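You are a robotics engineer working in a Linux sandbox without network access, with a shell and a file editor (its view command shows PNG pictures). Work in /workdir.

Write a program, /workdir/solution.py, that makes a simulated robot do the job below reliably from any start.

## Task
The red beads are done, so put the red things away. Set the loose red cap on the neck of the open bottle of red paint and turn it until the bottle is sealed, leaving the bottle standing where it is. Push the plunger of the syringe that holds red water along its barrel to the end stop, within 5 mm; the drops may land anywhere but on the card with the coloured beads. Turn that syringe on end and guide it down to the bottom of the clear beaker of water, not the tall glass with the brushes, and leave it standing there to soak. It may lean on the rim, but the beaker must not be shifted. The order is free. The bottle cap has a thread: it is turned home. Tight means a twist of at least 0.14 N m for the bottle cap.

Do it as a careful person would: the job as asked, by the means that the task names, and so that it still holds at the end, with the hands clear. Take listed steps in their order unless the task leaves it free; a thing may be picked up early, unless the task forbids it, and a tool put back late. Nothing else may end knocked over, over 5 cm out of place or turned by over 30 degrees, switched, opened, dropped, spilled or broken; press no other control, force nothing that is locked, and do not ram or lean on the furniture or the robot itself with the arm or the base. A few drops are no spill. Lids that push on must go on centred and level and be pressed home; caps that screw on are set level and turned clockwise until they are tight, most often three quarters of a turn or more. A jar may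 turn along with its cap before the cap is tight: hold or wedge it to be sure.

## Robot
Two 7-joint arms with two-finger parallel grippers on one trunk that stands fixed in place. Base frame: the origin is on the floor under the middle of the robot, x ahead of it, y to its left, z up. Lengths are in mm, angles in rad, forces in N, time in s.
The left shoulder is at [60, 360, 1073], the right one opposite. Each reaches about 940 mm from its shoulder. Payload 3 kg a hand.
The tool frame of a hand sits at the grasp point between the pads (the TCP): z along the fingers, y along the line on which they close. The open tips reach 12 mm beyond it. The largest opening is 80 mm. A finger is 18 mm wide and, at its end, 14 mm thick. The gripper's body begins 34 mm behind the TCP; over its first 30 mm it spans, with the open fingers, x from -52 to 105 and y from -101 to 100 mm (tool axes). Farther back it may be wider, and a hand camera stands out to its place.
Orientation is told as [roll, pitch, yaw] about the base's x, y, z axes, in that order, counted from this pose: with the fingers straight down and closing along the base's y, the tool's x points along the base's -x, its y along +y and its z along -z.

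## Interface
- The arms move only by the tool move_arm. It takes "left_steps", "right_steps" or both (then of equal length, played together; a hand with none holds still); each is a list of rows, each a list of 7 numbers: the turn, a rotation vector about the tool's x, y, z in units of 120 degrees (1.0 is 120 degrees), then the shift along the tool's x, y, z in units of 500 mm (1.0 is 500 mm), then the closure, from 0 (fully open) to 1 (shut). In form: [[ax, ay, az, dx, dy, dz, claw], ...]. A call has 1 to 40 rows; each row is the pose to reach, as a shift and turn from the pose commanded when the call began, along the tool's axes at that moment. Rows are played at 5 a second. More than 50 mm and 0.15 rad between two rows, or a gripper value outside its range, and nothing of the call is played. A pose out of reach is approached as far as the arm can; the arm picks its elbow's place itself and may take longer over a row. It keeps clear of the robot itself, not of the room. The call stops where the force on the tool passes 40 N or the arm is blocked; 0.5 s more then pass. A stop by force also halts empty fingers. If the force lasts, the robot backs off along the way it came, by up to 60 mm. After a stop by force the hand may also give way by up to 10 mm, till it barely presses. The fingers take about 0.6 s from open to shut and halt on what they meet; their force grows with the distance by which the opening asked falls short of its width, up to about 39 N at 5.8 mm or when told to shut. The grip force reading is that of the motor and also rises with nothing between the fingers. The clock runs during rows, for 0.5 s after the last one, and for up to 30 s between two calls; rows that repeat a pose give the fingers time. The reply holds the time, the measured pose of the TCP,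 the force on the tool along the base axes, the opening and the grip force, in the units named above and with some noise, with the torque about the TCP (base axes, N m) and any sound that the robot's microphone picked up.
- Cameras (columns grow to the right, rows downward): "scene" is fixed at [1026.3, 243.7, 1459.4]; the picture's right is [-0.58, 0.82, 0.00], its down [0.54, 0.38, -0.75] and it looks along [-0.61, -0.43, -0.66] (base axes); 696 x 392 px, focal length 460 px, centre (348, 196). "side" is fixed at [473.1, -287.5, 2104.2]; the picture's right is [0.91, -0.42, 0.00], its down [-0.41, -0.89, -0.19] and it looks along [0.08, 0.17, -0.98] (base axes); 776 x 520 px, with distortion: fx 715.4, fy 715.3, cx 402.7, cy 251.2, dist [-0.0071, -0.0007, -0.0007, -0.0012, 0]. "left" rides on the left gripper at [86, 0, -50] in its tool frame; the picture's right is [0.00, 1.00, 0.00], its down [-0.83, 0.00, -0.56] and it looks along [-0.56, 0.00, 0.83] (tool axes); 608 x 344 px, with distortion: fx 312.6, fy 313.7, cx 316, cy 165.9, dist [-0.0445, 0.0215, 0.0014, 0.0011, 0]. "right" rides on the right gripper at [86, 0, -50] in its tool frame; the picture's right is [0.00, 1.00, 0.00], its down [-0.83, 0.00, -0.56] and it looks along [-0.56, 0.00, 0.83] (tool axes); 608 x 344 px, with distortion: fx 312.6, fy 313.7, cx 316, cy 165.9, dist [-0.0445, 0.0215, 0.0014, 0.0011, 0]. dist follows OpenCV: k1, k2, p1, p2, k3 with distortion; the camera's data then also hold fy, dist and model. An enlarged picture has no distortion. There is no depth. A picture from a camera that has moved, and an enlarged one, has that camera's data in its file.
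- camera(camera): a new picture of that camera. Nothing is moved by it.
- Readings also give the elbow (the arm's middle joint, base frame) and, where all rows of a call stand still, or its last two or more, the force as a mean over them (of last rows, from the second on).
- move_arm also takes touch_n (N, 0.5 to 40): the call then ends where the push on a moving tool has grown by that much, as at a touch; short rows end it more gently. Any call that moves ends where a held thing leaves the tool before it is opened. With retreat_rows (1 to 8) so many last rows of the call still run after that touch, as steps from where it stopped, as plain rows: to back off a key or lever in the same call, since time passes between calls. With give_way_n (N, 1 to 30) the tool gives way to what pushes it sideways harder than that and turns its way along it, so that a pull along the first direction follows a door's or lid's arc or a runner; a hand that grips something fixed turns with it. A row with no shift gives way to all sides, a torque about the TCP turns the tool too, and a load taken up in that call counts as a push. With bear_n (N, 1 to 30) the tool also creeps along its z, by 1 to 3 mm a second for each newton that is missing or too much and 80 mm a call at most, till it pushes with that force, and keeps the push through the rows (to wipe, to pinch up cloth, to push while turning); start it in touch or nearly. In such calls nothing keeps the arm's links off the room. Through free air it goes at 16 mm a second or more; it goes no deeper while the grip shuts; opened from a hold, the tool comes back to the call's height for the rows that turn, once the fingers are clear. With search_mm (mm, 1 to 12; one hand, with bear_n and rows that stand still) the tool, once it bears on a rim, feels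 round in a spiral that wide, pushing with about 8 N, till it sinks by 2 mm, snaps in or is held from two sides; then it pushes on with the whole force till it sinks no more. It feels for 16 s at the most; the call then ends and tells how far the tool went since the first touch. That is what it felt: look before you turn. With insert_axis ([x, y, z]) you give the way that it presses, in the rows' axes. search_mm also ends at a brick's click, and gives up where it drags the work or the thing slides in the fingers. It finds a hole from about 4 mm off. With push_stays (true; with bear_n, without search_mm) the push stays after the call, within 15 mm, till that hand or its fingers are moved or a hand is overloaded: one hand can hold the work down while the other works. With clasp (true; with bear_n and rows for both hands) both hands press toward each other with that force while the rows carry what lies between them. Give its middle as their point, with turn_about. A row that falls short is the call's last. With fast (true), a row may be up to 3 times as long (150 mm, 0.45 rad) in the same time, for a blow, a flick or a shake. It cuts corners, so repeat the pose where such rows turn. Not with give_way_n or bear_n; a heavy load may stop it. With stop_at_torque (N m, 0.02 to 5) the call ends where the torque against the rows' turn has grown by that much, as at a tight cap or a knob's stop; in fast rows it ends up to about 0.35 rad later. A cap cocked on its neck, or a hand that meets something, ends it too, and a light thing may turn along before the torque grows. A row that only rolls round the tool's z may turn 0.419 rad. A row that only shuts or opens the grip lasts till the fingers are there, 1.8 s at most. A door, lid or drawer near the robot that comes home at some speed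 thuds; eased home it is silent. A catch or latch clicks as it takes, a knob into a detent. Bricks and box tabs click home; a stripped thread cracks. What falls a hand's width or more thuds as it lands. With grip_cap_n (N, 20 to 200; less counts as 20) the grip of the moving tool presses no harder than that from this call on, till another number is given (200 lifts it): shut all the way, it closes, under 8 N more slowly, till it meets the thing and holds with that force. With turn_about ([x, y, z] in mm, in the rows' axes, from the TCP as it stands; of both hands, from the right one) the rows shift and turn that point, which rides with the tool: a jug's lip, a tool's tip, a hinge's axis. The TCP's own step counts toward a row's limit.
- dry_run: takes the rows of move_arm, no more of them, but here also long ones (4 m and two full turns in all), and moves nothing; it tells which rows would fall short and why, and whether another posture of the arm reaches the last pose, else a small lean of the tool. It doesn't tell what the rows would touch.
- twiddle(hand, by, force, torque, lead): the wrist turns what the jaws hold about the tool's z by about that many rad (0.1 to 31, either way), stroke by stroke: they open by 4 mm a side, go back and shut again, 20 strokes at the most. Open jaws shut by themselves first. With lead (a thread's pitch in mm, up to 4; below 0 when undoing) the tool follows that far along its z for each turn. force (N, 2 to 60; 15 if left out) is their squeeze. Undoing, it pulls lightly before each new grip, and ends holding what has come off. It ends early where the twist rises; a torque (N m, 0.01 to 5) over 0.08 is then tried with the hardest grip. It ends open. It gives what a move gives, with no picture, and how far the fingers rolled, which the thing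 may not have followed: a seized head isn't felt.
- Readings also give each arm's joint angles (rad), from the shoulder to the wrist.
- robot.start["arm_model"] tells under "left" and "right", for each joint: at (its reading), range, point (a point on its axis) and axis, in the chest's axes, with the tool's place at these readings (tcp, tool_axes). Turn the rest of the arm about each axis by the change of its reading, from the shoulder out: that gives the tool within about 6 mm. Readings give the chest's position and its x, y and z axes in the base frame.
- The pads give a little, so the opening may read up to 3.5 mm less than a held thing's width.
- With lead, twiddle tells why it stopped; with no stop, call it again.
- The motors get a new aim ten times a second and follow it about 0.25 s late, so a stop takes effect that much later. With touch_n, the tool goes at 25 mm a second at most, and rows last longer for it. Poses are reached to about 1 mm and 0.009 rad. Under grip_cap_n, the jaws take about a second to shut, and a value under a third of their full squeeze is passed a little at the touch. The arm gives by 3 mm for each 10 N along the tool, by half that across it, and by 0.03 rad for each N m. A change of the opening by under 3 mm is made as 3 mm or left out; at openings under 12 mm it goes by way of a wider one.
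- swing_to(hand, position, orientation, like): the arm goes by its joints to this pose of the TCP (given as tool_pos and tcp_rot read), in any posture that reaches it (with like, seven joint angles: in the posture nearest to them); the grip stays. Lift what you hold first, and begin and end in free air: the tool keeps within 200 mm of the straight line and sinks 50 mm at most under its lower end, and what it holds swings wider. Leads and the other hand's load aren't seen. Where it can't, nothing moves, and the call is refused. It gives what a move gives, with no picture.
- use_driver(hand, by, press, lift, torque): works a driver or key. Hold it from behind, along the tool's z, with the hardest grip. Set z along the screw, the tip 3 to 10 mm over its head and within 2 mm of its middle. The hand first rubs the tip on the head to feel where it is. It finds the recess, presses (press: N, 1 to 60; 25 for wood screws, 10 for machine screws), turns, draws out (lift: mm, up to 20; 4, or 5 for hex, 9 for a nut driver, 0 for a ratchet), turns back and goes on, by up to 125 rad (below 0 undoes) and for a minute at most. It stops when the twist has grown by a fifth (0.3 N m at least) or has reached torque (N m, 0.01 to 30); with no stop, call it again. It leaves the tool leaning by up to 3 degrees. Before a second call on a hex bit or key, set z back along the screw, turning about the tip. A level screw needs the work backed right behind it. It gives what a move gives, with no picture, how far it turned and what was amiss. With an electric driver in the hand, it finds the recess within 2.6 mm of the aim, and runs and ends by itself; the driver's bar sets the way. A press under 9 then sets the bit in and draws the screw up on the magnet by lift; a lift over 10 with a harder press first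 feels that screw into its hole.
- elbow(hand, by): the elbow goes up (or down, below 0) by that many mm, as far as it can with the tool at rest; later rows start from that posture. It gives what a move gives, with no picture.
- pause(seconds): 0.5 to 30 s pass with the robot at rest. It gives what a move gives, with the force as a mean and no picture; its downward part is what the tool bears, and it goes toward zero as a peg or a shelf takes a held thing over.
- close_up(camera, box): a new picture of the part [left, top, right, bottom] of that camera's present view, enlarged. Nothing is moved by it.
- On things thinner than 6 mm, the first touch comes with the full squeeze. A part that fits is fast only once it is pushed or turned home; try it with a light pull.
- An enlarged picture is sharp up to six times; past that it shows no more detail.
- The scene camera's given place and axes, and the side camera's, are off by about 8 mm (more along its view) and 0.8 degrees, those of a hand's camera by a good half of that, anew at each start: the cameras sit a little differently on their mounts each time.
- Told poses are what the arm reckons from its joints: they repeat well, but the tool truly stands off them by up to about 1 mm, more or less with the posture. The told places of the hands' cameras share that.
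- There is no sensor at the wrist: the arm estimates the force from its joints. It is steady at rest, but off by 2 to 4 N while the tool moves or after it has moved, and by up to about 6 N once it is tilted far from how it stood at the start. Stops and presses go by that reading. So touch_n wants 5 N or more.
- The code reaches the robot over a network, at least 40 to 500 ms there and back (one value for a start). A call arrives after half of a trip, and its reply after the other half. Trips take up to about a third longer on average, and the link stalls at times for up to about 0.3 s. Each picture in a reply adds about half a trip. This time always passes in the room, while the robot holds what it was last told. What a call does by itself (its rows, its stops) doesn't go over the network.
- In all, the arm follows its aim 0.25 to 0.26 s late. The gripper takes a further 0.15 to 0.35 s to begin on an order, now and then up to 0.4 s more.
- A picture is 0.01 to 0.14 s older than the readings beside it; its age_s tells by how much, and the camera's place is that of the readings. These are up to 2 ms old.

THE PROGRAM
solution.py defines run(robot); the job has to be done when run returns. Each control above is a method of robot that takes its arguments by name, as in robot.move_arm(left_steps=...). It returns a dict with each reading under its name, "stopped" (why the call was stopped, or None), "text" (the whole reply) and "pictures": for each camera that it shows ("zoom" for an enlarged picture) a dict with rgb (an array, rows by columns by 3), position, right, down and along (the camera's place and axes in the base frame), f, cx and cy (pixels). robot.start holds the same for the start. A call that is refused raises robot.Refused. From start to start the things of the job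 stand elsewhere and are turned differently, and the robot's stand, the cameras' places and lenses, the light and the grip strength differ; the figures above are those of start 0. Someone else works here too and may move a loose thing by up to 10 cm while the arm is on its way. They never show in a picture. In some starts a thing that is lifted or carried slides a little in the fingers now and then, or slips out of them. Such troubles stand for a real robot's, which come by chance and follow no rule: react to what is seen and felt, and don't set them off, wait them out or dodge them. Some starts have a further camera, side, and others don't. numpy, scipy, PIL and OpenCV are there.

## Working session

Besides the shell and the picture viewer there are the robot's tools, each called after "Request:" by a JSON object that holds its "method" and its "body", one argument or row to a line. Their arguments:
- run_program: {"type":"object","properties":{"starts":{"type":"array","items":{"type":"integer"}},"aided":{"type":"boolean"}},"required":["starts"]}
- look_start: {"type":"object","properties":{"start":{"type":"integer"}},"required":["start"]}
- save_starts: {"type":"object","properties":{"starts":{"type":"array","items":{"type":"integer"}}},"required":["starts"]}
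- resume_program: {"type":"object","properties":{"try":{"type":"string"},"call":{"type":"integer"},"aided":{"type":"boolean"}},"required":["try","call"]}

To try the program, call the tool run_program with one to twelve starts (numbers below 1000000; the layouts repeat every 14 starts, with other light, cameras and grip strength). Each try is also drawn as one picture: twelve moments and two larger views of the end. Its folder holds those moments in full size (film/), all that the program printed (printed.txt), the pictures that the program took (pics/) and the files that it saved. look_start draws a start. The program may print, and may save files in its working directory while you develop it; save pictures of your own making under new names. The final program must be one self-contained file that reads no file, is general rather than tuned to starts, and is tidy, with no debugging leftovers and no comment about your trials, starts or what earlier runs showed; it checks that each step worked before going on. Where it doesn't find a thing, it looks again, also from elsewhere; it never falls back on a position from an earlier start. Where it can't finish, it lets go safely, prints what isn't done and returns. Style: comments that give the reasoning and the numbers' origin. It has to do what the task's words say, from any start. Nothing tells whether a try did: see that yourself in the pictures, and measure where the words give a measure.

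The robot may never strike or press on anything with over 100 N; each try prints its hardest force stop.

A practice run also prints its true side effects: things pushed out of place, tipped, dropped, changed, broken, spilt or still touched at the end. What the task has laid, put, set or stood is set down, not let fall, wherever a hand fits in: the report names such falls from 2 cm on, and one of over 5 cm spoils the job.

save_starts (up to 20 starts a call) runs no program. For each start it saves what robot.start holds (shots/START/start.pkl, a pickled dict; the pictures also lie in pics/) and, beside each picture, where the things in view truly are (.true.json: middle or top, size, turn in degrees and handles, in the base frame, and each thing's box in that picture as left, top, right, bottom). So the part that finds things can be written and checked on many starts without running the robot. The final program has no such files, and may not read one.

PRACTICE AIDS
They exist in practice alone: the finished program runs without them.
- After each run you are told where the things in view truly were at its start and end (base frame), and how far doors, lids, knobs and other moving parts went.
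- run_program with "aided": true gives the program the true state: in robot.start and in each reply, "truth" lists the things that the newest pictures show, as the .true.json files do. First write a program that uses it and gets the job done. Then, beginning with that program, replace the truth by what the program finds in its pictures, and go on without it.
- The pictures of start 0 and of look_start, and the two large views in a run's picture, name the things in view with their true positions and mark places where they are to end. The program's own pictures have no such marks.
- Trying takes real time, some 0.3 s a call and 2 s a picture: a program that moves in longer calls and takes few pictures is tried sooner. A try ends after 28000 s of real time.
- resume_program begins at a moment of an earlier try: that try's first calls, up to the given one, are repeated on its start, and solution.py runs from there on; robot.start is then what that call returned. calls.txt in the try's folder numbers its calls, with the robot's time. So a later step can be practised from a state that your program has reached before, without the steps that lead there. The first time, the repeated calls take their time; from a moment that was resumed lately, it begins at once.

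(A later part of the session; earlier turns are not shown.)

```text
truly, at the start (base frame, mm): bottle of red watercolour middle [724.0, -438.0, 815.0], turned 120.0 degrees; blue-hub syringe plunger middle [700.0, -44.0, 767.0], slid to 30.6 (shut 0.0, open 53.0); blue-hub syringe middle [700.0, -106.0, 765.0], turned 0.0 degrees; lab beaker middle [563.0, 18.0, 807.0], turned 94.0 degrees; bottle cap middle [620.0, -200.0, 768.0], turned -90.0 degrees
truly, at the end (base frame, mm): bottle of red watercolour middle [724.0, -438.0, 815.0], turned 120.0 degrees; blue-hub syringe plunger middle [700.0, -44.0, 767.0], slid to 30.6 (shut 0.0, open 53.0); blue-hub syringe middle [700.0, -106.0, 765.0], turned 0.0 degrees; lab beaker middle [563.0, 18.0, 807.0], turned 94.0 degrees; bottle cap middle [620.0, -200.0, 768.0], turned -90.0 degrees; needle guard middle [853.0, -260.0, 765.0], turned -177.0 degrees; green-hub syringe middle [819.0, -294.0, 765.0], turned 176.0 degrees; scalloped card middle [942.0, 35.0, 761.0], turned -115.0 degrees; green-hub syringe plunger middle [817.0, -326.0, 766.0], slid to -0.0 (shut 0.0, open 53.0); yellow-hub syringe middle [855.0, -299.0, 765.0], turned -177.0 degrees; yellow-hub syringe plunger middle [858.0, -356.0, 767.0], slid to 25.5 (shut 0.0, open 53.0); blank scalloped card middle [952.0, -296.0, 761.0], turned 70.0 degrees; stacked paper cup middle [983.0, 190.0, 785.0], turned 34.0 degrees; stacked paper cup middle [980.0, 195.0, 786.0], turned 66.0 degrees; stacked paper cup middle [977.0, 199.0, 787.0], turned -140.0 degrees; stacked paper cup middle [974.0, 204.0, 787.0], turned -155.0 degrees
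truly, parts that move: blue-hub syringe plunger slides from 0 (shut) to 53 (open) mm: 30.6 at the start, 30.6 to 30.6 on the way, 30.6 at the end; green-hub syringe plunger slides from 0 (shut) to 53 (open) mm: -0 at the start, -0 to -0 on the way, -0 at the end; yellow-hub syringe plunger slides from 0 (shut) to 53 (open) mm: 25.5 at the start, 25.5 to 25.5 on the way, 25.5 at the end
]}, {'name': 'yellow-hub syringe', 'centre': [855.0, -299.0, 765.0], 'size': [24.0, 13.0, 112.0], 'yaw': -177.0, 'tilt': 91, 'foot_top_z': [758.0, 773.0]}, {'name': 'yellow-hub syringe plunger', 'centre': [858.0, -356.0, 767.0], 'handles': [[860.0, -392.0, 767.0]], 'moves': 'slides', 'axis': [0.05, -1.0, 0.02], 'now': 25.5, 'shut_open': [0.0, 53.0]}, {'name': 'needle guard', 'centre': [822.0, -469.0, 763.0], 'size': [8.0, 8.0, 42.0], 'yaw': -20.0, 'tilt': 91, 'foot_top_z': [757.0, 768.0]}, {'name': 'innermost cup of the lying stack', 'centre': [965.0, 217.0, 790.0], 'size': [61.0, 61.0, 58.0], 'yaw': -148.0, 'tilt': 81, 'foot_top_z': [748.0, 831.0]}, {'name': 'stacked paper cup', 'centre': [968.0, 213.0, 789.0], 'size': [61.0, 61.0, 58.0], 'yaw': 40.0, 'tilt': 81, 'foot_top_z': [743.0, 834.0]}, {'name': 'blank scalloped card', 'centre': [952.0, -296.0, 761.0], 'size': [123.0, 122.0, 2.0], 'yaw': 70.0, 'tilt': 0, 'foot_top_z': [760.0, 762.0]}, {'name': 'stacked paper cup', 'centre': [971.0, 208.0, 788.0], 'size': [61.0, 61.0, 58.0], 'yaw': 19.0, 'tilt': 81, 'foot_top_z': [742.0, 834.0]}, {'name': 'stacked paper cup', 'centre': [974.0, 204.0, 787.0], 'size': [61.0, 61.0, 58.0], 'yaw': -155.0, 'tilt': 81, 'foot_top_z': [740.0, 835.0]}], 'pictures': {}}
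t=14.5 left pos=[542.4, 200.1, 1030.0] rot=[-0.003, 0.002, -0.002] F=[2.0, 0.1, 1.5] T=[0.02, 0.2, -0.19] w=79.9 gf=0.1 q=[0.227, -0.07, 0.093, 2.264, 0.012, 0.948, 0.309] 
t=14.5 right pos=[619.9, -200.2, 938.1] rot=[0.002, 0.002, -0.005] F=[1.6, -0.3, 0.1] T=[0.17, 0.02, -0.09] w=79.9 gf=0.0 q=[0.086, 0.272, 0.197, 2.08, -0.072, 0.794, 0.33] 
t=17.0 left pos=[449.7, 419.9, 1149.7] rot=[-0.003, 0.002, 0.0] F=[-0.7, 0.1, -0.3] T=[0.03, -0.09, -0.12] w=79.9 gf=0.0 q=[0.037, -0.525, -0.161, 2.379, -0.08, 1.285, -0.079] 
t=17.0 right pos=[724.5, -437.7, 930.3] rot=[-0.003, -0.002, 0.0] F=[0.0, 0.6, -0.8] T=[0.07, -0.12, -0.11] w=79.9 gf=0.1 q=[-0.175, 0.513, 0.066, 1.719, -0.045, 0.908, -0.089] 
t=22.2 right pos=[723.9, -437.7, 915.0] rot=[-0.002, 0.003, 2.801] F=[0.5, 0.1, -0.1] T=[0.07, -0.06, -0.13] w=79.9 gf=0.1 q=[-0.599, 0.611, 0.559, 1.717, -0.391, 0.922, -2.684] 
t=23.4 right pos=[724.2, -438.5, 949.9] rot=[-0.002, 0.003, 2.799] F=[0.7, 0.5, -1.6] T=[0.03, -0.04, -0.05] w=79.9 gf=0.1 q=[-0.613, 0.562, 0.579, 1.7, -0.358, 0.983, -2.704] 
t=26.1 right pos=[698.9, -75.3, 930.9] rot=[0.003, 0.0, 1.576] F=[0.8, 0.7, -0.2] T=[0.04, -0.06, -0.16] w=79.9 gf=0.1 q=[0.075, 0.651, 0.428, 1.553, -0.3, 1.004, -0.988]

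start 6: the program ran to its end; ended at 27 s after 31 calls; force stops 0; side effects: none; picture: runs/010_start6/film.png
truly, at the start (base frame, mm): bottle of red watercolour middle [785.0, -408.0, 815.0], turned -171.0 degrees; blue-hub syringe plunger middle [750.0, -44.0, 767.0], slid to 30.6 (shut 0.0, open 53.0); blue-hub syringe middle [750.0, -106.0, 765.0], turned 0.0 degrees; lab beaker middle [799.0, 225.0, 807.0], turned 148.0 degrees; bottle cap middle [670.0, -200.0, 768.0], turned -90.0 degrees
truly, at the end (base frame, mm): bottle of red watercolour middle [785.0, -408.0, 815.0], turned -171.0 degrees; blue-hub syringe plunger middle [750.0, -44.0, 767.0], slid to 30.6 (shut 0.0, open 53.0); blue-hub syringe middle [750.0, -106.0, 765.0], turned 0.0 degrees; lab beaker middle [799.0, 225.0, 807.0], turned 148.0 degrees; bottle cap middle [670.0, -200.0, 768.0], turned -90.0 degrees; needle guard middle [903.0, -260.0, 765.0], turned -177.0 degrees; green-hub syringe middle [869.0, -294.0, 765.0], turned 176.0 degrees; scalloped card middle [992.0, 35.0, 761.0], turned -115.0 degrees; green-hub syringe plunger middle [867.0, -326.0, 766.0], slid to -0.0 (shut 0.0, open 53.0); yellow-hub syringe middle [905.0, -299.0, 765.0], turned -177.0 degrees; yellow-hub syringe plunger middle [908.0, -356.0, 767.0], slid to 25.5 (shut 0.0, open 53.0); blank scalloped card middle [1002.0, -296.0, 761.0], turned 70.0 degrees; stacked paper cup middle [1033.0, 190.0, 785.0], turned 34.0 degrees; stacked paper cup middle [1030.0, 195.0, 786.0], turned 66.0 degrees; stacked paper cup middle [1027.0, 199.0, 787.0], turned -140.0 degrees; stacked paper cup middle [1024.0, 204.0, 787.0], turned -155.0 degrees
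truly, parts that move: blue-hub syringe plunger slides from 0 (shut) to 53 (open) mm: 30.6 at the start, 30.6 to 30.6 on the way, 30.6 at the end; green-hub syringe plunger slides from 0 (shut) to 53 (open) mm: -0 at the start, -0 to -0 on the way, -0 at the end; yellow-hub syringe plunger slides from 0 (shut) to 53 (open) mm: 25.5 at the start, 25.5 to 25.5 on the way, 25.5 at the end
ow-hub syringe', 'centre': [905.0, -299.0, 765.0], 'size': [24.0, 13.0, 112.0], 'yaw': -177.0, 'tilt': 91, 'foot_top_z': [758.0, 773.0]}, {'name': 'yellow-hub syringe plunger', 'centre': [908.0, -356.0, 767.0], 'handles': [[910.0, -392.0, 767.0]], 'moves': 'slides', 'axis': [0.05, -1.0, 0.02], 'now': 25.5, 'shut_open': [0.0, 53.0]}, {'name': 'needle guard', 'centre': [872.0, -469.0, 763.0], 'size': [8.0, 8.0, 42.0], 'yaw': -20.0, 'tilt': 91, 'foot_top_z': [757.0, 768.0]}, {'name': 'innermost cup of the lying stack', 'centre': [1015.0, 217.0, 790.0], 'size': [61.0, 61.0, 58.0], 'yaw': -148.0, 'tilt': 81, 'foot_top_z': [748.0, 831.0]}, {'name': 'blank scalloped card', 'centre': [1002.0, -296.0, 761.0], 'size': [123.0, 122.0, 2.0], 'yaw': 70.0, 'tilt': 0, 'foot_top_z': [760.0, 762.0]}, {'name': 'stacked paper cup', 'centre': [1018.0, 213.0, 789.0], 'size': [61.0, 61.0, 58.0], 'yaw': 40.0, 'tilt': 81, 'foot_top_z': [743.0, 834.0]}, {'name': 'stacked paper cup', 'centre': [1021.0, 208.0, 788.0], 'size': [61.0, 61.0, 58.0], 'yaw': 19.0, 'tilt': 81, 'foot_top_z': [742.0, 834.0]}, {'name': 'stacked paper cup', 'centre': [1024.0, 204.0, 787.0], 'size': [61.0, 61.0, 58.0], 'yaw': -155.0, 'tilt': 81, 'foot_top_z': [740.0, 835.0]}], 'pictures': {}}
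t=14.3 left pos=[779.0, 225.7, 1030.2] rot=[-0.003, 0.004, -0.003] F=[-1.3, 0.5, 2.2] T=[-0.06, -0.14, 0.2] w=80.0 gf=0.0 q=[0.171, 0.634, 0.017, 1.255, -0.007, 1.257, 0.183] 
t=14.3 right pos=[670.4, -200.3, 937.9] rot=[-0.005, 0.003, -0.004] F=[0.2, -0.7, -0.2] T=[0.14, 0.19, -0.22] w=80.0 gf=0.0 q=[0.201, 0.398, 0.059, 1.881, -0.037, 0.867, 0.284] 
t=17.2 left pos=[448.5, 418.1, 1149.0] rot=[0.004, -0.002, 0.004] F=[-0.5, -0.3, 2.9] T=[0.15, -0.1, 0.05] w=80.0 gf=0.0 q=[-0.005, -0.529, -0.119, 2.388, -0.066, 1.278, -0.086] 
t=17.2 right pos=[786.0, -408.0, 930.8] rot=[-0.002, -0.003, 0.0] F=[0.2, 0.5, -0.2] T=[-0.06, 0.23, -0.01] w=80.0 gf=0.1 q=[-0.058, 0.698, -0.01, 1.407, 0.007, 1.031, -0.07] 
t=22.5 right pos=[784.9, -407.8, 913.9] rot=[0.002, 0.002, 2.801] F=[0.1, -0.5, 0.5] T=[0.23, -0.02, -0.08] w=80.0 gf=0.0 q=[-0.408, 0.775, 0.463, 1.407, -0.372, 1.045, -2.676] 
t=23.8 right pos=[785.4, -408.4, 950.7] rot=[-0.002, -0.003, 2.801] F=[0.1, -0.4, -0.2] T=[0.02, -0.01, -0.07] w=80.0 gf=0.0 q=[-0.415, 0.737, 0.478, 1.377, -0.347, 1.115, -2.691] 
t=26.5 right pos=[748.9, -75.3, 930.3] rot=[-0.002, 0.001, 1.567] F=[-0.4, -0.6, 0.5] T=[0.1, -0.1, 0.01] w=80.0 gf=0.0 q=[0.175, 0.794, 0.314, 1.281, -0.251, 1.103, -1.054]

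start 7: the program ran to its end; ended at 34 s after 31 calls; force stops 0; side effects: none; picture: runs/010_start7/film.png
truly, at the start (base frame, mm): bottle of red watercolour middle [563.0, -3.0, 815.0], turned 153.0 degrees; blue-hub syringe plunger middle [700.0, 6.0, 767.0], slid to 30.6 (shut 0.0, open 53.0); blue-hub syringe middle [700.0, -56.0, 765.0], turned 0.0 degrees; lab beaker middle [645.0, 124.0, 807.0], turned 66.0 degrees; bottle cap middle [620.0, -150.0, 768.0], turned -90.0 degrees; green-hub syringe plunger middle [817.0, -276.0, 766.0], slid to -0.0 (shut 0.0, open 53.0); green-hub syringe middle [819.0, -244.0, 765.0], turned 176.0 degrees
truly, at the end (base frame, mm): bottle of red watercolour middle [563.0, -3.0, 815.0], turned 153.0 degrees; blue-hub syringe plunger middle [700.0, 6.0, 767.0], slid to 30.6 (shut 0.0, open 53.0); blue-hub syringe middle [700.0, -56.0, 765.0], turned 0.0 degrees; lab beaker middle [645.0, 124.0, 807.0], turned 66.0 degrees; bottle cap middle [620.0, -150.0, 768.0], turned -90.0 degrees; needle guard middle [853.0, -210.0, 765.0], turned -177.0 degrees; green-hub syringe middle [819.0, -244.0, 765.0], turned 176.0 degrees; scalloped card middle [942.0, 85.0, 761.0], turned -115.0 degrees; green-hub syringe plunger middle [817.0, -276.0, 766.0], slid to -0.0 (shut 0.0, open 53.0); yellow-hub syringe middle [855.0, -249.0, 765.0], turned -177.0 degrees; yellow-hub syringe plunger middle [858.0, -306.0, 767.0], slid to 25.5 (shut 0.0, open 53.0); blank scalloped card middle [952.0, -246.0, 761.0], turned 70.0 degrees; stacked paper cup middle [983.0, 240.0, 785.0], turned 34.0 degrees; stacked paper cup middle [980.0, 245.0, 786.0], turned 66.0 degrees; stacked paper cup middle [977.0, 249.0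, 787.0], turned -140.0 degrees; stacked paper cup middle [974.0, 254.0, 787.0], turned -155.0 degrees
truly, parts that move: blue-hub syringe plunger slides from 0 (shut) to 53 (open) mm: 30.6 at the start, 30.6 to 30.6 on the way, 30.6 at the end; green-hub syringe plunger slides from 0 (shut) to 53 (open) mm: -0 at the start, -0 to -0 on the way, -0 at the end; yellow-hub syringe plunger slides from 0 (shut) to 53 (open) mm: 25.5 at the start, 25.5 to 25.5 on the way, 25.5 at the end
 -276.0, 766.0], 'handles': [[814.0, -311.0, 767.0]], 'moves': 'slides', 'axis': [-0.07, -1.0, 0.02], 'now': -0.0, 'shut_open': [0.0, 53.0]}, {'name': 'yellow-hub syringe', 'centre': [855.0, -249.0, 765.0], 'size': [24.0, 13.0, 112.0], 'yaw': -177.0, 'tilt': 91, 'foot_top_z': [758.0, 773.0]}, {'name': 'needle guard', 'centre': [853.0, -210.0, 765.0], 'size': [8.0, 8.0, 42.0], 'yaw': -177.0, 'tilt': 91, 'foot_top_z': [760.0, 769.0]}, {'name': 'yellow-hub syringe plunger', 'centre': [858.0, -306.0, 767.0], 'handles': [[860.0, -342.0, 767.0]], 'moves': 'slides', 'axis': [0.05, -1.0, 0.02], 'now': 25.5, 'shut_open': [0.0, 53.0]}, {'name': 'needle guard', 'centre': [822.0, -419.0, 763.0], 'size': [8.0, 8.0, 42.0], 'yaw': -20.0, 'tilt': 91, 'foot_top_z': [757.0, 768.0]}, {'name': 'sponge', 'centre': [880.0, -460.0, 776.0], 'corners': [[918.0, -498.0, 763.0], [900.0, -410.0, 763.0], [841.0, -423.0, 763.0], [860.0, -510.0, 789.0]], 'top_z': 792.0}, {'name': 'blank scalloped card', 'centre': [952.0, -246.0, 761.0], 'size': [123.0, 122.0, 2.0], 'yaw': 70.0, 'tilt': 0, 'foot_top_z': [760.0, 762.0]}, {'name': 'scalloped card', 'centre': [942.0, 85.0, 761.0], 'size': [123.0, 122.0, 3.0], 'yaw': -115.0, 'tilt': 0, 'foot_top_z': [760.0, 763.0]}], 'pictures': {}}
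t=18.7 left pos=[624.9, 199.8, 1029.7] rot=[0.002, -0.002, -0.004] F=[-0.5, -1.4, -0.2] T=[0.19, -0.1, -0.02] w=79.9 gf=0.0 q=[0.124, 0.159, 0.161, 1.979, -0.031, 1.007, 0.295] 
t=18.7 right pos=[619.8, -149.5, 937.6] rot=[-0.004, 0.006, 0.004] F=[1.1, 0.8, -0.2] T=[-0.08, 0.14, 0.09] w=79.9 gf=0.2 q=[0.271, 0.312, 0.094, 2.016, -0.042, 0.822, 0.386] 
t=22.5 left pos=[449.8, 419.9, 1150.7] rot=[-0.002, 0.002, 0.003] F=[-1.3, -1.2, -0.7] T=[0.1, -0.21, 0.09] w=79.9 gf=0.1 q=[-0.061, -0.518, -0.077, 2.377, -0.038, 1.285, -0.113] 
t=22.5 right pos=[563.4, -3.0, 929.9] rot=[0.006, -0.003, 0.0] F=[-1.2, 1.1, -0.9] T=[-0.15, -0.08, 0.03] w=79.9 gf=0.1 q=[0.457, 0.374, 0.168, 1.951, -0.082, 0.817, 0.67] 
t=28.5 right pos=[562.7, -3.6, 915.1] rot=[0.004, 0.004, 2.796] F=[0.4, 1.6, -0.2] T=[-0.31, 0.15, -0.01] w=79.9 gf=0.0 q=[0.058, 0.469, 0.599, 1.946, -0.36, 0.831, -1.943] 
t=30.5 right pos=[563.0, -2.9, 949.9] rot=[-0.006, 0.002, 2.803] F=[0.6, 1.2, 0.3] T=[-0.37, -0.03, 0.15] w=79.9 gf=0.2 q=[0.03, 0.412, 0.634, 1.934, -0.309, 0.887, -1.984] 
t=33.4 right pos=[700.4, -26.0, 929.8] rot=[0.009, 0.007, 1.567] F=[-1.8, 0.4, 1.3] T=[-0.19, -0.15, -0.07] w=79.9 gf=0.1 q=[0.236, 0.717, 0.326, 1.417, -0.246, 1.059, -0.958]

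start 8: the program ran to its end; ended at 35 s after 31 calls; force stops 0; side effects: none; picture: runs/010_start8/film.png
truly, at the start (base frame, mm): bottle of red watercolour middle [701.0, -327.0, 815.0], turned -67.0 degrees; blue-hub syringe plunger middle [700.0, -94.0, 767.0], slid to 30.6 (shut 0.0, open 53.0); blue-hub syringe middle [700.0, -156.0, 765.0], turned 0.0 degrees; lab beaker middle [665.0, 218.0, 807.0], turned -66.0 degrees; bottle cap middle [620.0, -250.0, 768.0], turned -90.0 degrees; innermost cup of the lying stack middle [965.0, 167.0, 790.0], turned -148.0 degrees; stacked paper cup middle [968.0, 163.0, 789.0], turned 40.0 degrees; stacked paper cup middle [971.0, 158.0, 788.0], turned 19.0 degrees; stacked paper cup middle [974.0, 154.0, 787.0], turned -155.0 degrees; stacked paper cup middle [977.0, 149.0, 787.0], turned -140.0 degrees; stacked paper cup middle [980.0, 145.0, 786.0], turned 66.0 degrees; stacked paper cup middle [983.0, 140.0, 785.0], turned 34.0 degrees; scalloped card middle [942.0, -15.0, 761.0], turned -115.0 degrees
truly, at the end (base frame, mm): bottle of red watercolour middle [701.0, -327.0, 815.0], turned -67.0 degrees; blue-hub syringe plunger middle [700.0, -94.0, 767.0], slid to 30.6 (shut 0.0, open 53.0); blue-hub syringe middle [700.0, -156.0, 765.0], turned 0.0 degrees; lab beaker middle [665.0, 218.0, 807.0], turned -66.0 degrees; bottle cap middle [620.0, -250.0, 768.0], turned -90.0 degrees; needle guard middle [853.0, -310.0, 765.0], turned -177.0 degrees; green-hub syringe middle [819.0, -344.0, 765.0], turned 176.0 degrees; scalloped card middle [942.0, -15.0, 761.0], turned -115.0 degrees; green-hub syringe plunger middle [817.0, -376.0, 766.0], slid to -0.0 (shut 0.0, open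 53.0); yellow-hub syringe middle [855.0, -349.0, 765.0], turned -177.0 degrees; yellow-hub syringe plunger middle [858.0, -406.0, 767.0], slid to 25.5 (shut 0.0, open 53.0); blank scalloped card middle [952.0, -346.0, 761.0], turned 70.0 degrees; stacked paper cup middle [983.0, 140.0, 785.0], turned 34.0 degrees; stacked paper cup middle [980.0, 145.0, 786.0], turned 66.0 degrees; stacked paper cup middle [977.0, 149.0, 787.0], turned -140.0 degrees; stacked paper cup middle [974.0, 154.0, 787.0], turned -155.0 degrees
truly, parts that move: blue-hub syringe plunger slides from 0 (shut) to 53 (open) mm: 30.6 at the start, 30.6 to 30.6 on the way, 30.6 at the end; green-hub syringe plunger slides from 0 (shut) to 53 (open) mm: -0 at the start, -0 to -0 on the way, -0 at the end; yellow-hub syringe plunger slides from 0 (shut) to 53 (open) mm: 25.5 at the start, 25.5 to 25.5 on the way, 25.5 at the end
9.0]}, {'name': 'yellow-hub syringe', 'centre': [855.0, -349.0, 765.0], 'size': [24.0, 13.0, 112.0], 'yaw': -177.0, 'tilt': 91, 'foot_top_z': [758.0, 773.0]}, {'name': 'yellow-hub syringe plunger', 'centre': [858.0, -406.0, 767.0], 'handles': [[860.0, -442.0, 767.0]], 'moves': 'slides', 'axis': [0.05, -1.0, 0.02], 'now': 25.5, 'shut_open': [0.0, 53.0]}, {'name': 'innermost cup of the lying stack', 'centre': [965.0, 167.0, 790.0], 'size': [61.0, 61.0, 58.0], 'yaw': -148.0, 'tilt': 81, 'foot_top_z': [748.0, 831.0]}, {'name': 'stacked paper cup', 'centre': [968.0, 163.0, 789.0], 'size': [61.0, 61.0, 58.0], 'yaw': 40.0, 'tilt': 81, 'foot_top_z': [743.0, 834.0]}, {'name': 'blank scalloped card', 'centre': [952.0, -346.0, 761.0], 'size': [123.0, 122.0, 2.0], 'yaw': 70.0, 'tilt': 0, 'foot_top_z': [760.0, 762.0]}, {'name': 'stacked paper cup', 'centre': [971.0, 158.0, 788.0], 'size':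 [61.0, 61.0, 58.0], 'yaw': 19.0, 'tilt': 81, 'foot_top_z': [742.0, 834.0]}, {'name': 'needle guard', 'centre': [822.0, -519.0, 763.0], 'size': [8.0, 8.0, 42.0], 'yaw': -20.0, 'tilt': 91, 'foot_top_z': [757.0, 768.0]}, {'name': 'stacked paper cup', 'centre': [974.0, 154.0, 787.0], 'size': [61.0, 61.0, 58.0], 'yaw': -155.0, 'tilt': 81, 'foot_top_z': [740.0, 835.0]}], 'pictures': {}}
t=19.5 left pos=[645.2, 217.9, 1030.2] rot=[0.0, -0.002, -0.002] F=[0.3, 0.4, 0.4] T=[0.07, -0.06, -0.13] w=80.0 gf=0.1 q=[0.14, 0.199, 0.105, 1.92, -0.024, 1.023, 0.253] 
t=19.5 right pos=[620.1, -250.3, 937.9] rot=[-0.002, 0.003, 0.0] F=[-1.7, 0.6, 1.9] T=[0.03, -0.31, 0.06] w=80.0 gf=0.1 q=[0.134, 0.239, 0.059, 2.122, -0.023, 0.784, 0.208] 
t=23.2 left pos=[449.6, 420.3, 1150.0] rot=[-0.002, -0.002, 0.0] F=[-1.2, 2.5, 0.2] T=[-0.19, -0.16, -0.12] w=80.0 gf=0.0 q=[-0.038, -0.524, -0.098, 2.382, -0.049, 1.278, -0.108] 
t=23.2 right pos=[701.4, -327.0, 930.7] rot=[0.003, 0.0, 0.002] F=[-2.4, -0.7, 0.2] T=[0.07, -0.32, 0.03] w=80.0 gf=0.0 q=[0.035, 0.438, 0.017, 1.84, -0.005, 0.864, 0.052] 
t=29.1 right pos=[700.7, -326.9, 915.2] rot=[0.002, 0.003, 2.799] F=[0.6, 1.1, 1.2] T=[-0.11, 0.0, 0.02] w=80.0 gf=0.1 q=[-0.37, 0.508, 0.464, 1.843, -0.295, 0.857, -2.56] 
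t=31.2 right pos=[701.4, -326.6, 950.1] rot=[0.002, 0.003, 2.798] F=[-1.9, -1.4, -0.3] T=[0.21, -0.26, 0.02] w=80.0 gf=0.0 q=[-0.384, 0.456, 0.485, 1.826, -0.264, 0.922, -2.58] 
t=34.1 right pos=[698.2, -126.2, 929.5] rot=[-0.001, 0.0, 1.569] F=[-1.4, -0.5, -1.9] T=[0.07, -0.28, -0.01] w=80.0 gf=0.1 q=[0.08, 0.569, 0.319, 1.663, -0.211, 0.941, -1.091]

start 9: the program ran to its end; ended at 29 s after 31 calls; force stops 0; side effects: none; picture: runs/010_start9/film.png
truly, at the start (base frame, mm): bottle of red watercolour middle [640.0, -289.0, 815.0], turned -30.0 degrees; blue-hub syringe plunger middle [650.0, -94.0, 767.0], slid to 30.6 (shut 0.0, open 53.0); blue-hub syringe middle [650.0, -156.0, 765.0], turned 0.0 degrees; lab beaker middle [616.0, 133.0, 807.0], turned -80.0 degrees; bottle cap middle [570.0, -250.0, 768.0], turned -90.0 degrees; innermost cup of the lying stack middle [915.0, 167.0, 790.0], turned -148.0 degrees; stacked paper cup middle [918.0, 163.0, 789.0], turned 40.0 degrees; stacked paper cup middle [921.0, 158.0, 788.0], turned 19.0 degrees; stacked paper cup middle [924.0, 154.0, 787.0], turned -155.0 degrees; stacked paper cup middle [927.0, 149.0, 787.0], turned -140.0 degrees; stacked paper cup middle [930.0, 145.0, 786.0], turned 66.0 degrees; stacked paper cup middle [933.0, 140.0, 785.0], turned 34.0 degrees; scalloped card middle [892.0, -15.0, 761.0], turned -115.0 degrees; green-hub syringe middle [769.0, -344.0, 765.0], turned 176.0 degrees; green-hub syringe plunger middle [767.0, -376.0, 766.0], slid to -0.0 (shut 0.0, open 53.0)
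truly, at the end (base frame, mm): bottle of red watercolour middle [640.0, -289.0, 815.0], turned -30.0 degrees; blue-hub syringe plunger middle [650.0, -94.0, 767.0], slid to 30.6 (shut 0.0, open 53.0); blue-hub syringe middle [650.0, -156.0, 765.0], turned 0.0 degrees; lab beaker middle [616.0, 133.0, 807.0], turned -80.0 degrees; bottle cap middle [570.0, -250.0, 768.0], turned -90.0 degrees; needle guard middle [803.0, -310.0, 765.0], turned -177.0 degrees; green-hub syringe middle [769.0, -344.0, 765.0], turned 176.0 degrees; scalloped card middle [892.0, -15.0, 761.0], turned -115.0 degrees; green-hub syringe plunger middle [767.0, -376.0, 766.0], slid to -0.0 (shut 0.0, open 53.0); yellow-hub syringe middle [805.0, -349.0, 765.0], turned -177.0 degrees; blank scalloped card middle [902.0, -346.0, 761.0], turned 70.0 degrees; stacked paper cup middle [933.0, 140.0, 785.0], turned 34.0 degrees; stacked paper cup middle [930.0, 145.0, 786.0], turned 66.0 degrees; stacked paper cup middle [927.0, 149.0, 787.0], turned -140.0 degrees; stacked paper cup middle [924.0, 154.0, 787.0], turned -155.0 degrees; stacked paper cup middle [921.0, 158.0, 788.0], turned 19.0 degrees
truly, parts that move: blue-hub syringe plunger slides from 0 (shut) to 53 (open) mm: 30.6 at the start, 30.6 to 30.6 on the way, 30.6 at the end; green-hub syringe plunger slides from 0 (shut) to 53 (open) mm: -0 at the start, -0 to -0 on the way, -0 at the end; yellow-hub syringe plunger slides from 0 (shut) to 53 (open) mm: 25.5 at the start, 25.5 to 25.5 on the way, 25.5 at the end
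': 'yellow-hub syringe', 'centre': [805.0, -349.0, 765.0], 'size': [24.0, 13.0, 112.0], 'yaw': -177.0, 'tilt': 91, 'foot_top_z': [758.0, 773.0]}, {'name': 'yellow-hub syringe plunger', 'centre': [808.0, -406.0, 767.0], 'handles': [[810.0, -442.0, 767.0]], 'moves': 'slides', 'axis': [0.05, -1.0, 0.02], 'now': 25.5, 'shut_open': [0.0, 53.0]}, {'name': 'innermost cup of the lying stack', 'centre': [915.0, 167.0, 790.0], 'size': [61.0, 61.0, 58.0], 'yaw': -148.0, 'tilt': 81, 'foot_top_z': [748.0, 831.0]}, {'name': 'cocktail stick', 'centre': [879.0, 351.0, 761.0], 'size': [2.0, 2.0, 100.0], 'yaw': 10.0, 'tilt': 90, 'foot_top_z': [760.0, 762.0]}, {'name': 'stacked paper cup', 'centre': [918.0, 163.0, 789.0], 'size': [61.0, 61.0, 58.0], 'yaw': 40.0, 'tilt': 81, 'foot_top_z': [743.0, 834.0]}, {'name': 'stacked paper cup', 'centre': [921.0, 158.0, 788.0], 'size': [61.0, 61.0, 58.0], 'yaw': 19.0, 'tilt': 81, 'foot_top_z': [742.0, 834.0]}, {'name': 'blank scalloped card', 'centre': [902.0, -346.0, 761.0], 'size': [123.0, 122.0, 2.0], 'yaw': 70.0, 'tilt': 0, 'foot_top_z': [760.0, 762.0]}, {'name': 'stacked paper cup', 'centre': [924.0, 154.0, 787.0], 'size': [61.0, 61.0, 58.0], 'yaw': -155.0, 'tilt': 81, 'foot_top_z': [740.0, 835.0]}], 'pictures': {}}
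t=15.7 left pos=[595.8, 200.1, 1030.4] rot=[-0.002, -0.004, 0.002] F=[-1.9, -0.4, 0.1] T=[0.19, 0.01, 0.08] w=80.0 gf=0.0 q=[0.169, 0.073, 0.122, 2.087, -0.01, 0.977, 0.298] 
t=15.7 right pos=[570.1, -249.1, 938.3] rot=[0.0, 0.0, -0.001] F=[-0.8, 1.7, -0.9] T=[0.0, -0.04, -0.12] w=80.0 gf=0.1 q=[0.131, 0.113, 0.082, 2.302, -0.012, 0.726, 0.225] 
t=18.7 left pos=[451.3, 420.8, 1150.6] rot=[-0.002, 0.002, -0.004] F=[-2.1, -1.6, -1.3] T=[0.21, -0.17, 0.01] w=80.0 gf=0.0 q=[-0.014, -0.517, -0.119, 2.374, -0.059, 1.285, -0.105] 
t=18.7 right pos=[640.0, -290.3, 929.7] rot=[0.0, 0.002, -0.001] F=[-0.7, -0.2, -1.2] T=[0.07, -0.14, -0.04] w=80.0 gf=0.1 q=[0.077, 0.288, 0.044, 2.077, -0.016, 0.78, 0.133] 
t=24.2 right pos=[639.8, -288.2, 915.1] rot=[-0.004, 0.003, 2.801] F=[-0.6, -0.2, -0.8] T=[0.01, -0.17, 0.1] w=80.0 gf=0.1 q=[-0.29, 0.34, 0.424, 2.084, -0.199, 0.75, -2.543] 
t=25.6 right pos=[639.7, -288.5, 950.0] rot=[0.005, 0.002, 2.801] F=[-0.4, 0.8, -1.1] T=[-0.06, -0.04, -0.08] w=80.0 gf=0.1 q=[-0.302, 0.279, 0.442, 2.065, -0.166, 0.831, -2.564] 
t=28.3 right pos=[650.9, -126.6, 930.9] rot=[0.002, -0.002, 1.565] F=[0.5, 1.7, -0.3] T=[-0.15, 0.07, 0.05] w=80.0 gf=0.1 q=[0.091, 0.438, 0.309, 1.868, -0.168, 0.862, -1.082]

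start 10: the program ran to its end; ended at 28 s after 31 calls; force stops 0; side effects: none; picture: runs/010_start10/film.png
truly, at the start (base frame, mm): bottle of red watercolour middle [837.0, -151.0, 815.0], turned 1.0 degrees; blue-hub syringe plunger middle [650.0, -44.0, 767.0], slid to 30.6 (shut 0.0, open 53.0); blue-hub syringe middle [650.0, -106.0, 765.0], turned 0.0 degrees; lab beaker middle [600.0, 356.0, 807.0], turned 94.0 degrees; bottle cap middle [570.0, -200.0, 768.0], turned -90.0 degrees; green-hub syringe middle [769.0, -294.0, 765.0], turned 176.0 degrees; green-hub syringe plunger middle [767.0, -326.0, 766.0], slid to -0.0 (shut 0.0, open 53.0); needle guard middle [803.0, -260.0, 765.0], turned -177.0 degrees; yellow-hub syringe middle [805.0, -299.0, 765.0], turned -177.0 degrees; yellow-hub syringe plunger middle [808.0, -356.0, 767.0], slid to 25.5 (shut 0.0, open 53.0); needle guard middle [772.0, -469.0, 763.0], turned -20.0 degrees
truly, at the end (base frame, mm): bottle of red watercolour middle [837.0, -151.0, 815.0], turned 1.0 degrees; blue-hub syringe plunger middle [650.0, -44.0, 767.0], slid to 30.6 (shut 0.0, open 53.0); blue-hub syringe middle [650.0, -106.0, 765.0], turned 0.0 degrees; lab beaker middle [600.0, 356.0, 807.0], turned 94.0 degrees; bottle cap middle [570.0, -200.0, 768.0], turned -90.0 degrees; needle guard middle [803.0, -260.0, 765.0], turned -177.0 degrees; green-hub syringe middle [769.0, -294.0, 765.0], turned 176.0 degrees; scalloped card middle [892.0, 35.0, 761.0], turned -115.0 degrees; green-hub syringe plunger middle [767.0, -326.0, 766.0], slid to -0.0 (shut 0.0, open 53.0); yellow-hub syringe middle [805.0, -299.0, 765.0], turned -177.0 degrees; yellow-hub syringe plunger middle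 [808.0, -356.0, 767.0], slid to 25.5 (shut 0.0, open 53.0); blank scalloped card middle [902.0, -296.0, 761.0], turned 70.0 degrees; stacked paper cup middle [933.0, 190.0, 785.0], turned 34.0 degrees; stacked paper cup middle [930.0, 195.0, 786.0], turned 66.0 degrees; stacked paper cup middle [927.0, 199.0, 787.0], turned -140.0 degrees; stacked paper cup middle [924.0, 204.0, 787.0], turned -155.0 degrees
truly, parts that move: blue-hub syringe plunger slides from 0 (shut) to 53 (open) mm: 30.6 at the start, 30.6 to 30.6 on the way, 30.6 at the end; green-hub syringe plunger slides from 0 (shut) to 53 (open) mm: -0 at the start, -0 to -0 on the way, -0 at the end; yellow-hub syringe plunger slides from 0 (shut) to 53 (open) mm: 25.5 at the start, 25.5 to 25.5 on the way, 25.5 at the end
', 'centre': [805.0, -299.0, 765.0], 'size': [24.0, 13.0, 112.0], 'yaw': -177.0, 'tilt': 91, 'foot_top_z': [758.0, 773.0]}, {'name': 'yellow-hub syringe plunger', 'centre': [808.0, -356.0, 767.0], 'handles': [[810.0, -392.0, 767.0]], 'moves': 'slides', 'axis': [0.05, -1.0, 0.02], 'now': 25.5, 'shut_open': [0.0, 53.0]}, {'name': 'innermost cup of the lying stack', 'centre': [915.0, 217.0, 790.0], 'size': [61.0, 61.0, 58.0], 'yaw': -148.0, 'tilt': 81, 'foot_top_z': [748.0, 831.0]}, {'name': 'stacked paper cup', 'centre': [918.0, 213.0, 789.0], 'size': [61.0, 61.0, 58.0], 'yaw': 40.0, 'tilt': 81, 'foot_top_z': [743.0, 834.0]}, {'name': 'needle guard', 'centre': [772.0, -469.0, 763.0], 'size': [8.0, 8.0, 42.0], 'yaw': -20.0, 'tilt': 91, 'foot_top_z': [757.0, 768.0]}, {'name': 'stacked paper cup', 'centre': [921.0, 208.0, 788.0], 'size': [61.0, 61.0, 58.0], 'yaw': 19.0, 'tilt': 81, 'foot_top_z': [742.0, 834.0]}, {'name': 'blank scalloped card', 'centre': [902.0, -296.0, 761.0], 'size': [123.0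, 122.0, 2.0], 'yaw': 70.0, 'tilt': 0, 'foot_top_z': [760.0, 762.0]}, {'name': 'stacked paper cup', 'centre': [924.0, 204.0, 787.0], 'size': [61.0, 61.0, 58.0], 'yaw': -155.0, 'tilt': 81, 'foot_top_z': [740.0, 835.0]}], 'pictures': {}}
t=14.9 left pos=[579.7, 356.0, 1030.0] rot=[0.0, 0.005, -0.007] F=[1.0, 1.2, -0.3] T=[-0.11, 0.1, -0.03] w=79.9 gf=0.0 q=[-0.084, -0.033, 0.091, 2.22, 0.003, 0.962, 0.0] 
t=14.9 right pos=[570.4, -199.4, 938.1] rot=[-0.004, -0.003, -0.005] F=[0.4, -0.4, 0.4] T=[-0.15, 0.03, -0.14] w=79.9 gf=0.1 q=[0.229, 0.145, 0.077, 2.26, -0.024, 0.735, 0.328] 
t=18.1 left pos=[449.5, 419.3, 1148.7] rot=[0.0, -0.005, 0.002] F=[0.5, 1.1, 0.6] T=[-0.07, 0.01, 0.08] w=79.9 gf=0.2 q=[-0.173, -0.524, 0.019, 2.389, 0.01, 1.271, -0.159] 
t=18.1 right pos=[836.5, -149.9, 928.3] rot=[0.002, 0.002, 0.002] F=[0.3, -0.5, -0.6] T=[-0.06, 0.0, -0.09] w=79.9 gf=0.0 q=[0.25, 1.229, 0.049, 0.468, -0.045, 1.447, 0.271] 
t=23.2 right pos=[837.4, -152.6, 915.4] rot=[0.005, 0.002, 2.798] F=[1.0, -0.2, 0.5] T=[-0.18, 0.1, -0.02] w=79.9 gf=0.0 q=[0.187, 1.199, 0.227, 0.567, -0.218, 1.389, -2.487] 
t=24.7 right pos=[834.1, -150.9, 950.7] rot=[-0.002, -0.002, 2.805] F=[0.7, 0.4, -1.1] T=[-0.18, 0.02, 0.02] w=79.9 gf=0.1 q=[0.194, 1.178, 0.229, 0.513, -0.209, 1.461, -2.499] 
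   !! short by 3.0 
t=27.4 right pos=[652.6, -74.8, 929.4] rot=[-0.004, 0.0, 1.564] F=[0.7, 0.4, 0.2] T=[-0.24, 0.09, -0.03] w=79.9 gf=0.1 q=[0.34, 0.485, 0.12, 1.773, -0.073, 0.885, -1.07] 
   !! short by 2.9

start 12: the program ran to its end; ended at 35 s after 31 calls; force stops 0; side effects: none; picture: runs/010_start12/film.png
truly, at the start (base frame, mm): bottle of red watercolour middle [660.0, -435.0, 815.0], turned -143.0 degrees; blue-hub syringe plunger middle [650.0, -94.0, 767.0], slid to 30.6 (shut 0.0, open 53.0); blue-hub syringe middle [650.0, -156.0, 765.0], turned 0.0 degrees; lab beaker middle [556.0, 6.0, 807.0], turned -141.0 degrees; bottle cap middle [570.0, -250.0, 768.0], turned -90.0 degrees
truly, at the end (base frame, mm): bottle of red watercolour middle [660.0, -435.0, 815.0], turned -143.0 degrees; blue-hub syringe plunger middle [650.0, -94.0, 767.0], slid to 30.6 (shut 0.0, open 53.0); blue-hub syringe middle [650.0, -156.0, 765.0], turned 0.0 degrees; lab beaker middle [556.0, 6.0, 807.0], turned -141.0 degrees; bottle cap middle [570.0, -250.0, 768.0], turned -90.0 degrees; needle guard middle [803.0, -310.0, 765.0], turned -177.0 degrees; green-hub syringe middle [769.0, -344.0, 765.0], turned 176.0 degrees; scalloped card middle [892.0, -15.0, 761.0], turned -115.0 degrees; green-hub syringe plunger middle [767.0, -376.0, 766.0], slid to -0.0 (shut 0.0, open 53.0); yellow-hub syringe middle [805.0, -349.0, 765.0], turned -177.0 degrees; yellow-hub syringe plunger middle [808.0, -406.0, 767.0], slid to 25.5 (shut 0.0, open 53.0); blank scalloped card middle [902.0, -346.0, 761.0], turned 70.0 degrees; stacked paper cup middle [933.0, 140.0, 785.0], turned 34.0 degrees; stacked paper cup middle [930.0, 145.0, 786.0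], turned 66.0 degrees; stacked paper cup middle [927.0, 149.0, 787.0], turned -140.0 degrees; stacked paper cup middle [924.0, 154.0, 787.0], turned -155.0 degrees
truly, parts that move: blue-hub syringe plunger slides from 0 (shut) to 53 (open) mm: 30.6 at the start, 30.6 to 30.6 on the way, 30.6 at the end; green-hub syringe plunger slides from 0 (shut) to 53 (open) mm: -0 at the start, -0 to -0 on the way, -0 at the end; yellow-hub syringe plunger slides from 0 (shut) to 53 (open) mm: 25.5 at the start, 25.5 to 25.5 on the way, 25.5 at the end
e': 'yellow-hub syringe', 'centre': [805.0, -349.0, 765.0], 'size': [24.0, 13.0, 112.0], 'yaw': -177.0, 'tilt': 91, 'foot_top_z': [758.0, 773.0]}, {'name': 'yellow-hub syringe plunger', 'centre': [808.0, -406.0, 767.0], 'handles': [[810.0, -442.0, 767.0]], 'moves': 'slides', 'axis': [0.05, -1.0, 0.02], 'now': 25.5, 'shut_open': [0.0, 53.0]}, {'name': 'innermost cup of the lying stack', 'centre': [915.0, 167.0, 790.0], 'size': [61.0, 61.0, 58.0], 'yaw': -148.0, 'tilt': 81, 'foot_top_z': [748.0, 831.0]}, {'name': 'cocktail stick', 'centre': [879.0, 351.0, 761.0], 'size': [2.0, 2.0, 100.0], 'yaw': 10.0, 'tilt': 90, 'foot_top_z': [760.0, 762.0]}, {'name': 'stacked paper cup', 'centre': [918.0, 163.0, 789.0], 'size': [61.0, 61.0, 58.0], 'yaw': 40.0, 'tilt': 81, 'foot_top_z': [743.0, 834.0]}, {'name': 'stacked paper cup', 'centre': [921.0, 158.0, 788.0], 'size': [61.0, 61.0, 58.0], 'yaw': 19.0, 'tilt': 81, 'foot_top_z': [742.0, 834.0]}, {'name': 'blank scalloped card', 'centre': [902.0, -346.0, 761.0], 'size': [123.0, 122.0, 2.0], 'yaw': 70.0, 'tilt': 0, 'foot_top_z': [760.0, 762.0]}, {'name': 'stacked paper cup', 'centre': [924.0, 154.0, 787.0], 'size': [61.0, 61.0, 58.0], 'yaw': -155.0, 'tilt': 81, 'foot_top_z': [740.0, 835.0]}],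 'pictures': {}}
t=19.4 left pos=[535.4, 199.9, 1030.4] rot=[-0.002, 0.002, -0.002] F=[-0.7, 0.8, 0.1] T=[0.1, 0.08, 0.13] w=79.9 gf=0.1 q=[0.298, -0.089, 0.024, 2.285, 0.005, 0.946, 0.319] 
t=19.4 right pos=[570.0, -249.4, 938.0] rot=[-0.002, 0.002, -0.002] F=[0.0, 0.4, 1.0] T=[-0.03, 0.06, 0.07] w=79.9 gf=0.1 q=[0.084, 0.113, 0.131, 2.304, -0.026, 0.726, 0.234] 
t=22.9 left pos=[451.5, 420.6, 1149.6] rot=[-0.004, 0.002, -0.002] F=[-1.2, -0.4, 0.9] T=[0.06, -0.16, 0.07] w=79.9 gf=0.0 q=[0.138, -0.529, -0.246, 2.374, -0.124, 1.29, -0.042] 
t=22.9 right pos=[659.7, -435.7, 929.6] rot=[-0.002, 0.002, -0.002] F=[-1.7, 1.4, 0.3] T=[-0.23, -0.05, -0.08] w=79.9 gf=0.1 q=[-0.124, 0.339, -0.002, 1.998, -0.002, 0.806, -0.122] 
t=28.9 right pos=[660.0, -435.0, 914.7] rot=[0.0, 0.005, 2.798] F=[0.0, 1.1, 1.1] T=[-0.11, 0.19, -0.07] w=79.9 gf=0.0 q=[-0.51, 0.393, 0.403, 2.005, -0.216, 0.78, -2.777] 
t=30.9 right pos=[659.7, -434.6, 950.8] rot=[-0.004, -0.003, 2.805] F=[-0.9, 0.8, 0.0] T=[-0.09, -0.09, -0.14] w=79.9 gf=0.0 q=[-0.527, 0.335, 0.426, 1.983, -0.173, 0.862, -2.813] 
t=33.7 right pos=[651.1, -126.2, 929.0] rot=[0.0, -0.002, 1.567] F=[0.0, 1.0, 1.2] T=[0.05, 0.1, -0.18] w=79.9 gf=0.2 q=[0.051, 0.447, 0.354, 1.868, -0.197, 0.862, -1.065]
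```

```bash
cd /workdir; ls runs; d=$(ls -d runs/* | tail -1); echo $d; cat $d/printed.txt | cut -c1-480 | tail -12; grep -l '!!' runs/*/printed.txt
```

```text
002_start0
003_start0
004_start0
005_start0
006_start1
007_start1
008_start1
009_start0
010_start0
010_start1
010_start10
010_start12
010_start2
010_start3
010_start4
010_start5
010_start6
010_start7
010_start8
010_start9
runs/010_start9
t=10.4 right pos=[620.4, -189.6, 1050.2] rot=[-0.002, -0.002, -1.101] F=[-2.1, 0.0, -1.3] T=[0.15, -0.38, -0.01] w=80.0 gf=0.0 q=[0.279, 0.133, 0.017, 1.957, -0.005, 1.054, 1.4] 
t=13.5 left pos=[650.0, 229.9, 1019.7] rot=[0.002, 0.401, 0.0] F=[-2.1, 0.2, 0.5] T=[-0.03, 0.03, 0.04] w=80.0 gf=0.1 q=[0.115, 0.471, 0.096, 1.501, 0.037, 1.564, 0.202] 
t=13.5 right pos=[649.7, -250.3, 1019.5] rot=[0.003, 0.403, 0.005] F=[-0.6, 0.5, 0.5] T=[0.07, -0.05, 0.08] w=80.0 gf=0.0 q=[0.101, 0.457, 0.075, 1.522, 0.037, 1.56, 0.162] 
{'stopped': None, 'text': 'every row is in reach', 'every row is in reach': '', 'truth': [{'name': 'bottle of red watercolour', 'centre': [640.0, -289.0, 815.0], 'size': [42.0, 42.0, 110.0], 'yaw': -30.0, 'tilt': 0, 'foot_top_z': [760.0, 870.0]}, {'name': 'blue-hub syringe plunger', 'centre': [650.0, -94.0, 767.0], 'handles': [[650.0, -58.0, 767.0]], 'moves': 'slides', 'axis': [0.0, 1.0, 0.02], 'now': 30.6, 'shut_open': [0.0, 53.0]}, {'name': 'blue-hub syringe', 'centre': [65
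{'stopped': None, 'text': 'right hand would fall short: row 3 (row 3: joint 2, 7 at its end (1 is at the shoulder); short by 0.0 mm and 1.571 rad; another posture of the arm reaches the last pose)', 'right hand would fall short': 'row 3 (row 3: joint 2, 7 at its end (1 is at the shoulder); short by 0.0 mm and 1.571 rad; another posture of the arm reaches the last pose)', 'truth': [{'name': 'bottle of red watercolour', 'centre': [640.0, -289.0, 815.0], 'size': [42.0, 42.0, 110
t=15.7 left pos=[595.8, 200.1, 1030.4] rot=[-0.002, -0.004, 0.002] F=[-1.9, -0.4, 0.1] T=[0.19, 0.01, 0.08] w=80.0 gf=0.0 q=[0.169, 0.073, 0.122, 2.087, -0.01, 0.977, 0.298] 
t=15.7 right pos=[570.1, -249.1, 938.3] rot=[0.0, 0.0, -0.001] F=[-0.8, 1.7, -0.9] T=[0.0, -0.04, -0.12] w=80.0 gf=0.1 q=[0.131, 0.113, 0.082, 2.302, -0.012, 0.726, 0.225] 
t=18.7 left pos=[451.3, 420.8, 1150.6] rot=[-0.002, 0.002, -0.004] F=[-2.1, -1.6, -1.3] T=[0.21, -0.17, 0.01] w=80.0 gf=0.0 q=[-0.014, -0.517, -0.119, 2.374, -0.059, 1.285, -0.105] 
t=18.7 right pos=[640.0, -290.3, 929.7] rot=[0.0, 0.002, -0.001] F=[-0.7, -0.2, -1.2] T=[0.07, -0.14, -0.04] w=80.0 gf=0.1 q=[0.077, 0.288, 0.044, 2.077, -0.016, 0.78, 0.133] 
t=24.2 right pos=[639.8, -288.2, 915.1] rot=[-0.004, 0.003, 2.801] F=[-0.6, -0.2, -0.8] T=[0.01, -0.17, 0.1] w=80.0 gf=0.1 q=[-0.29, 0.34, 0.424, 2.084, -0.199, 0.75, -2.543] 
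t=25.6 right pos=[639.7, -288.5, 950.0] rot=[0.005, 0.002, 2.801] F=[-0.4, 0.8, -1.1] T=[-0.06, -0.04, -0.08] w=80.0 gf=0.1 q=[-0.302, 0.279, 0.442, 2.065, -0.166, 0.831, -2.564] 
t=28.3 right pos=[650.9, -126.6, 930.9] rot=[0.002, -0.002, 1.565] F=[0.5, 1.7, -0.3] T=[-0.15, 0.07, 0.05] w=80.0 gf=0.1 q=[0.091, 0.438, 0.309, 1.868, -0.168, 0.862, -1.082] 
runs/003_start0/printed.txt
runs/004_start0/printed.txt
runs/006_start1/printed.txt
runs/008_start1/printed.txt
runs/009_start0/printed.txt
runs/010_start10/printed.txt
```

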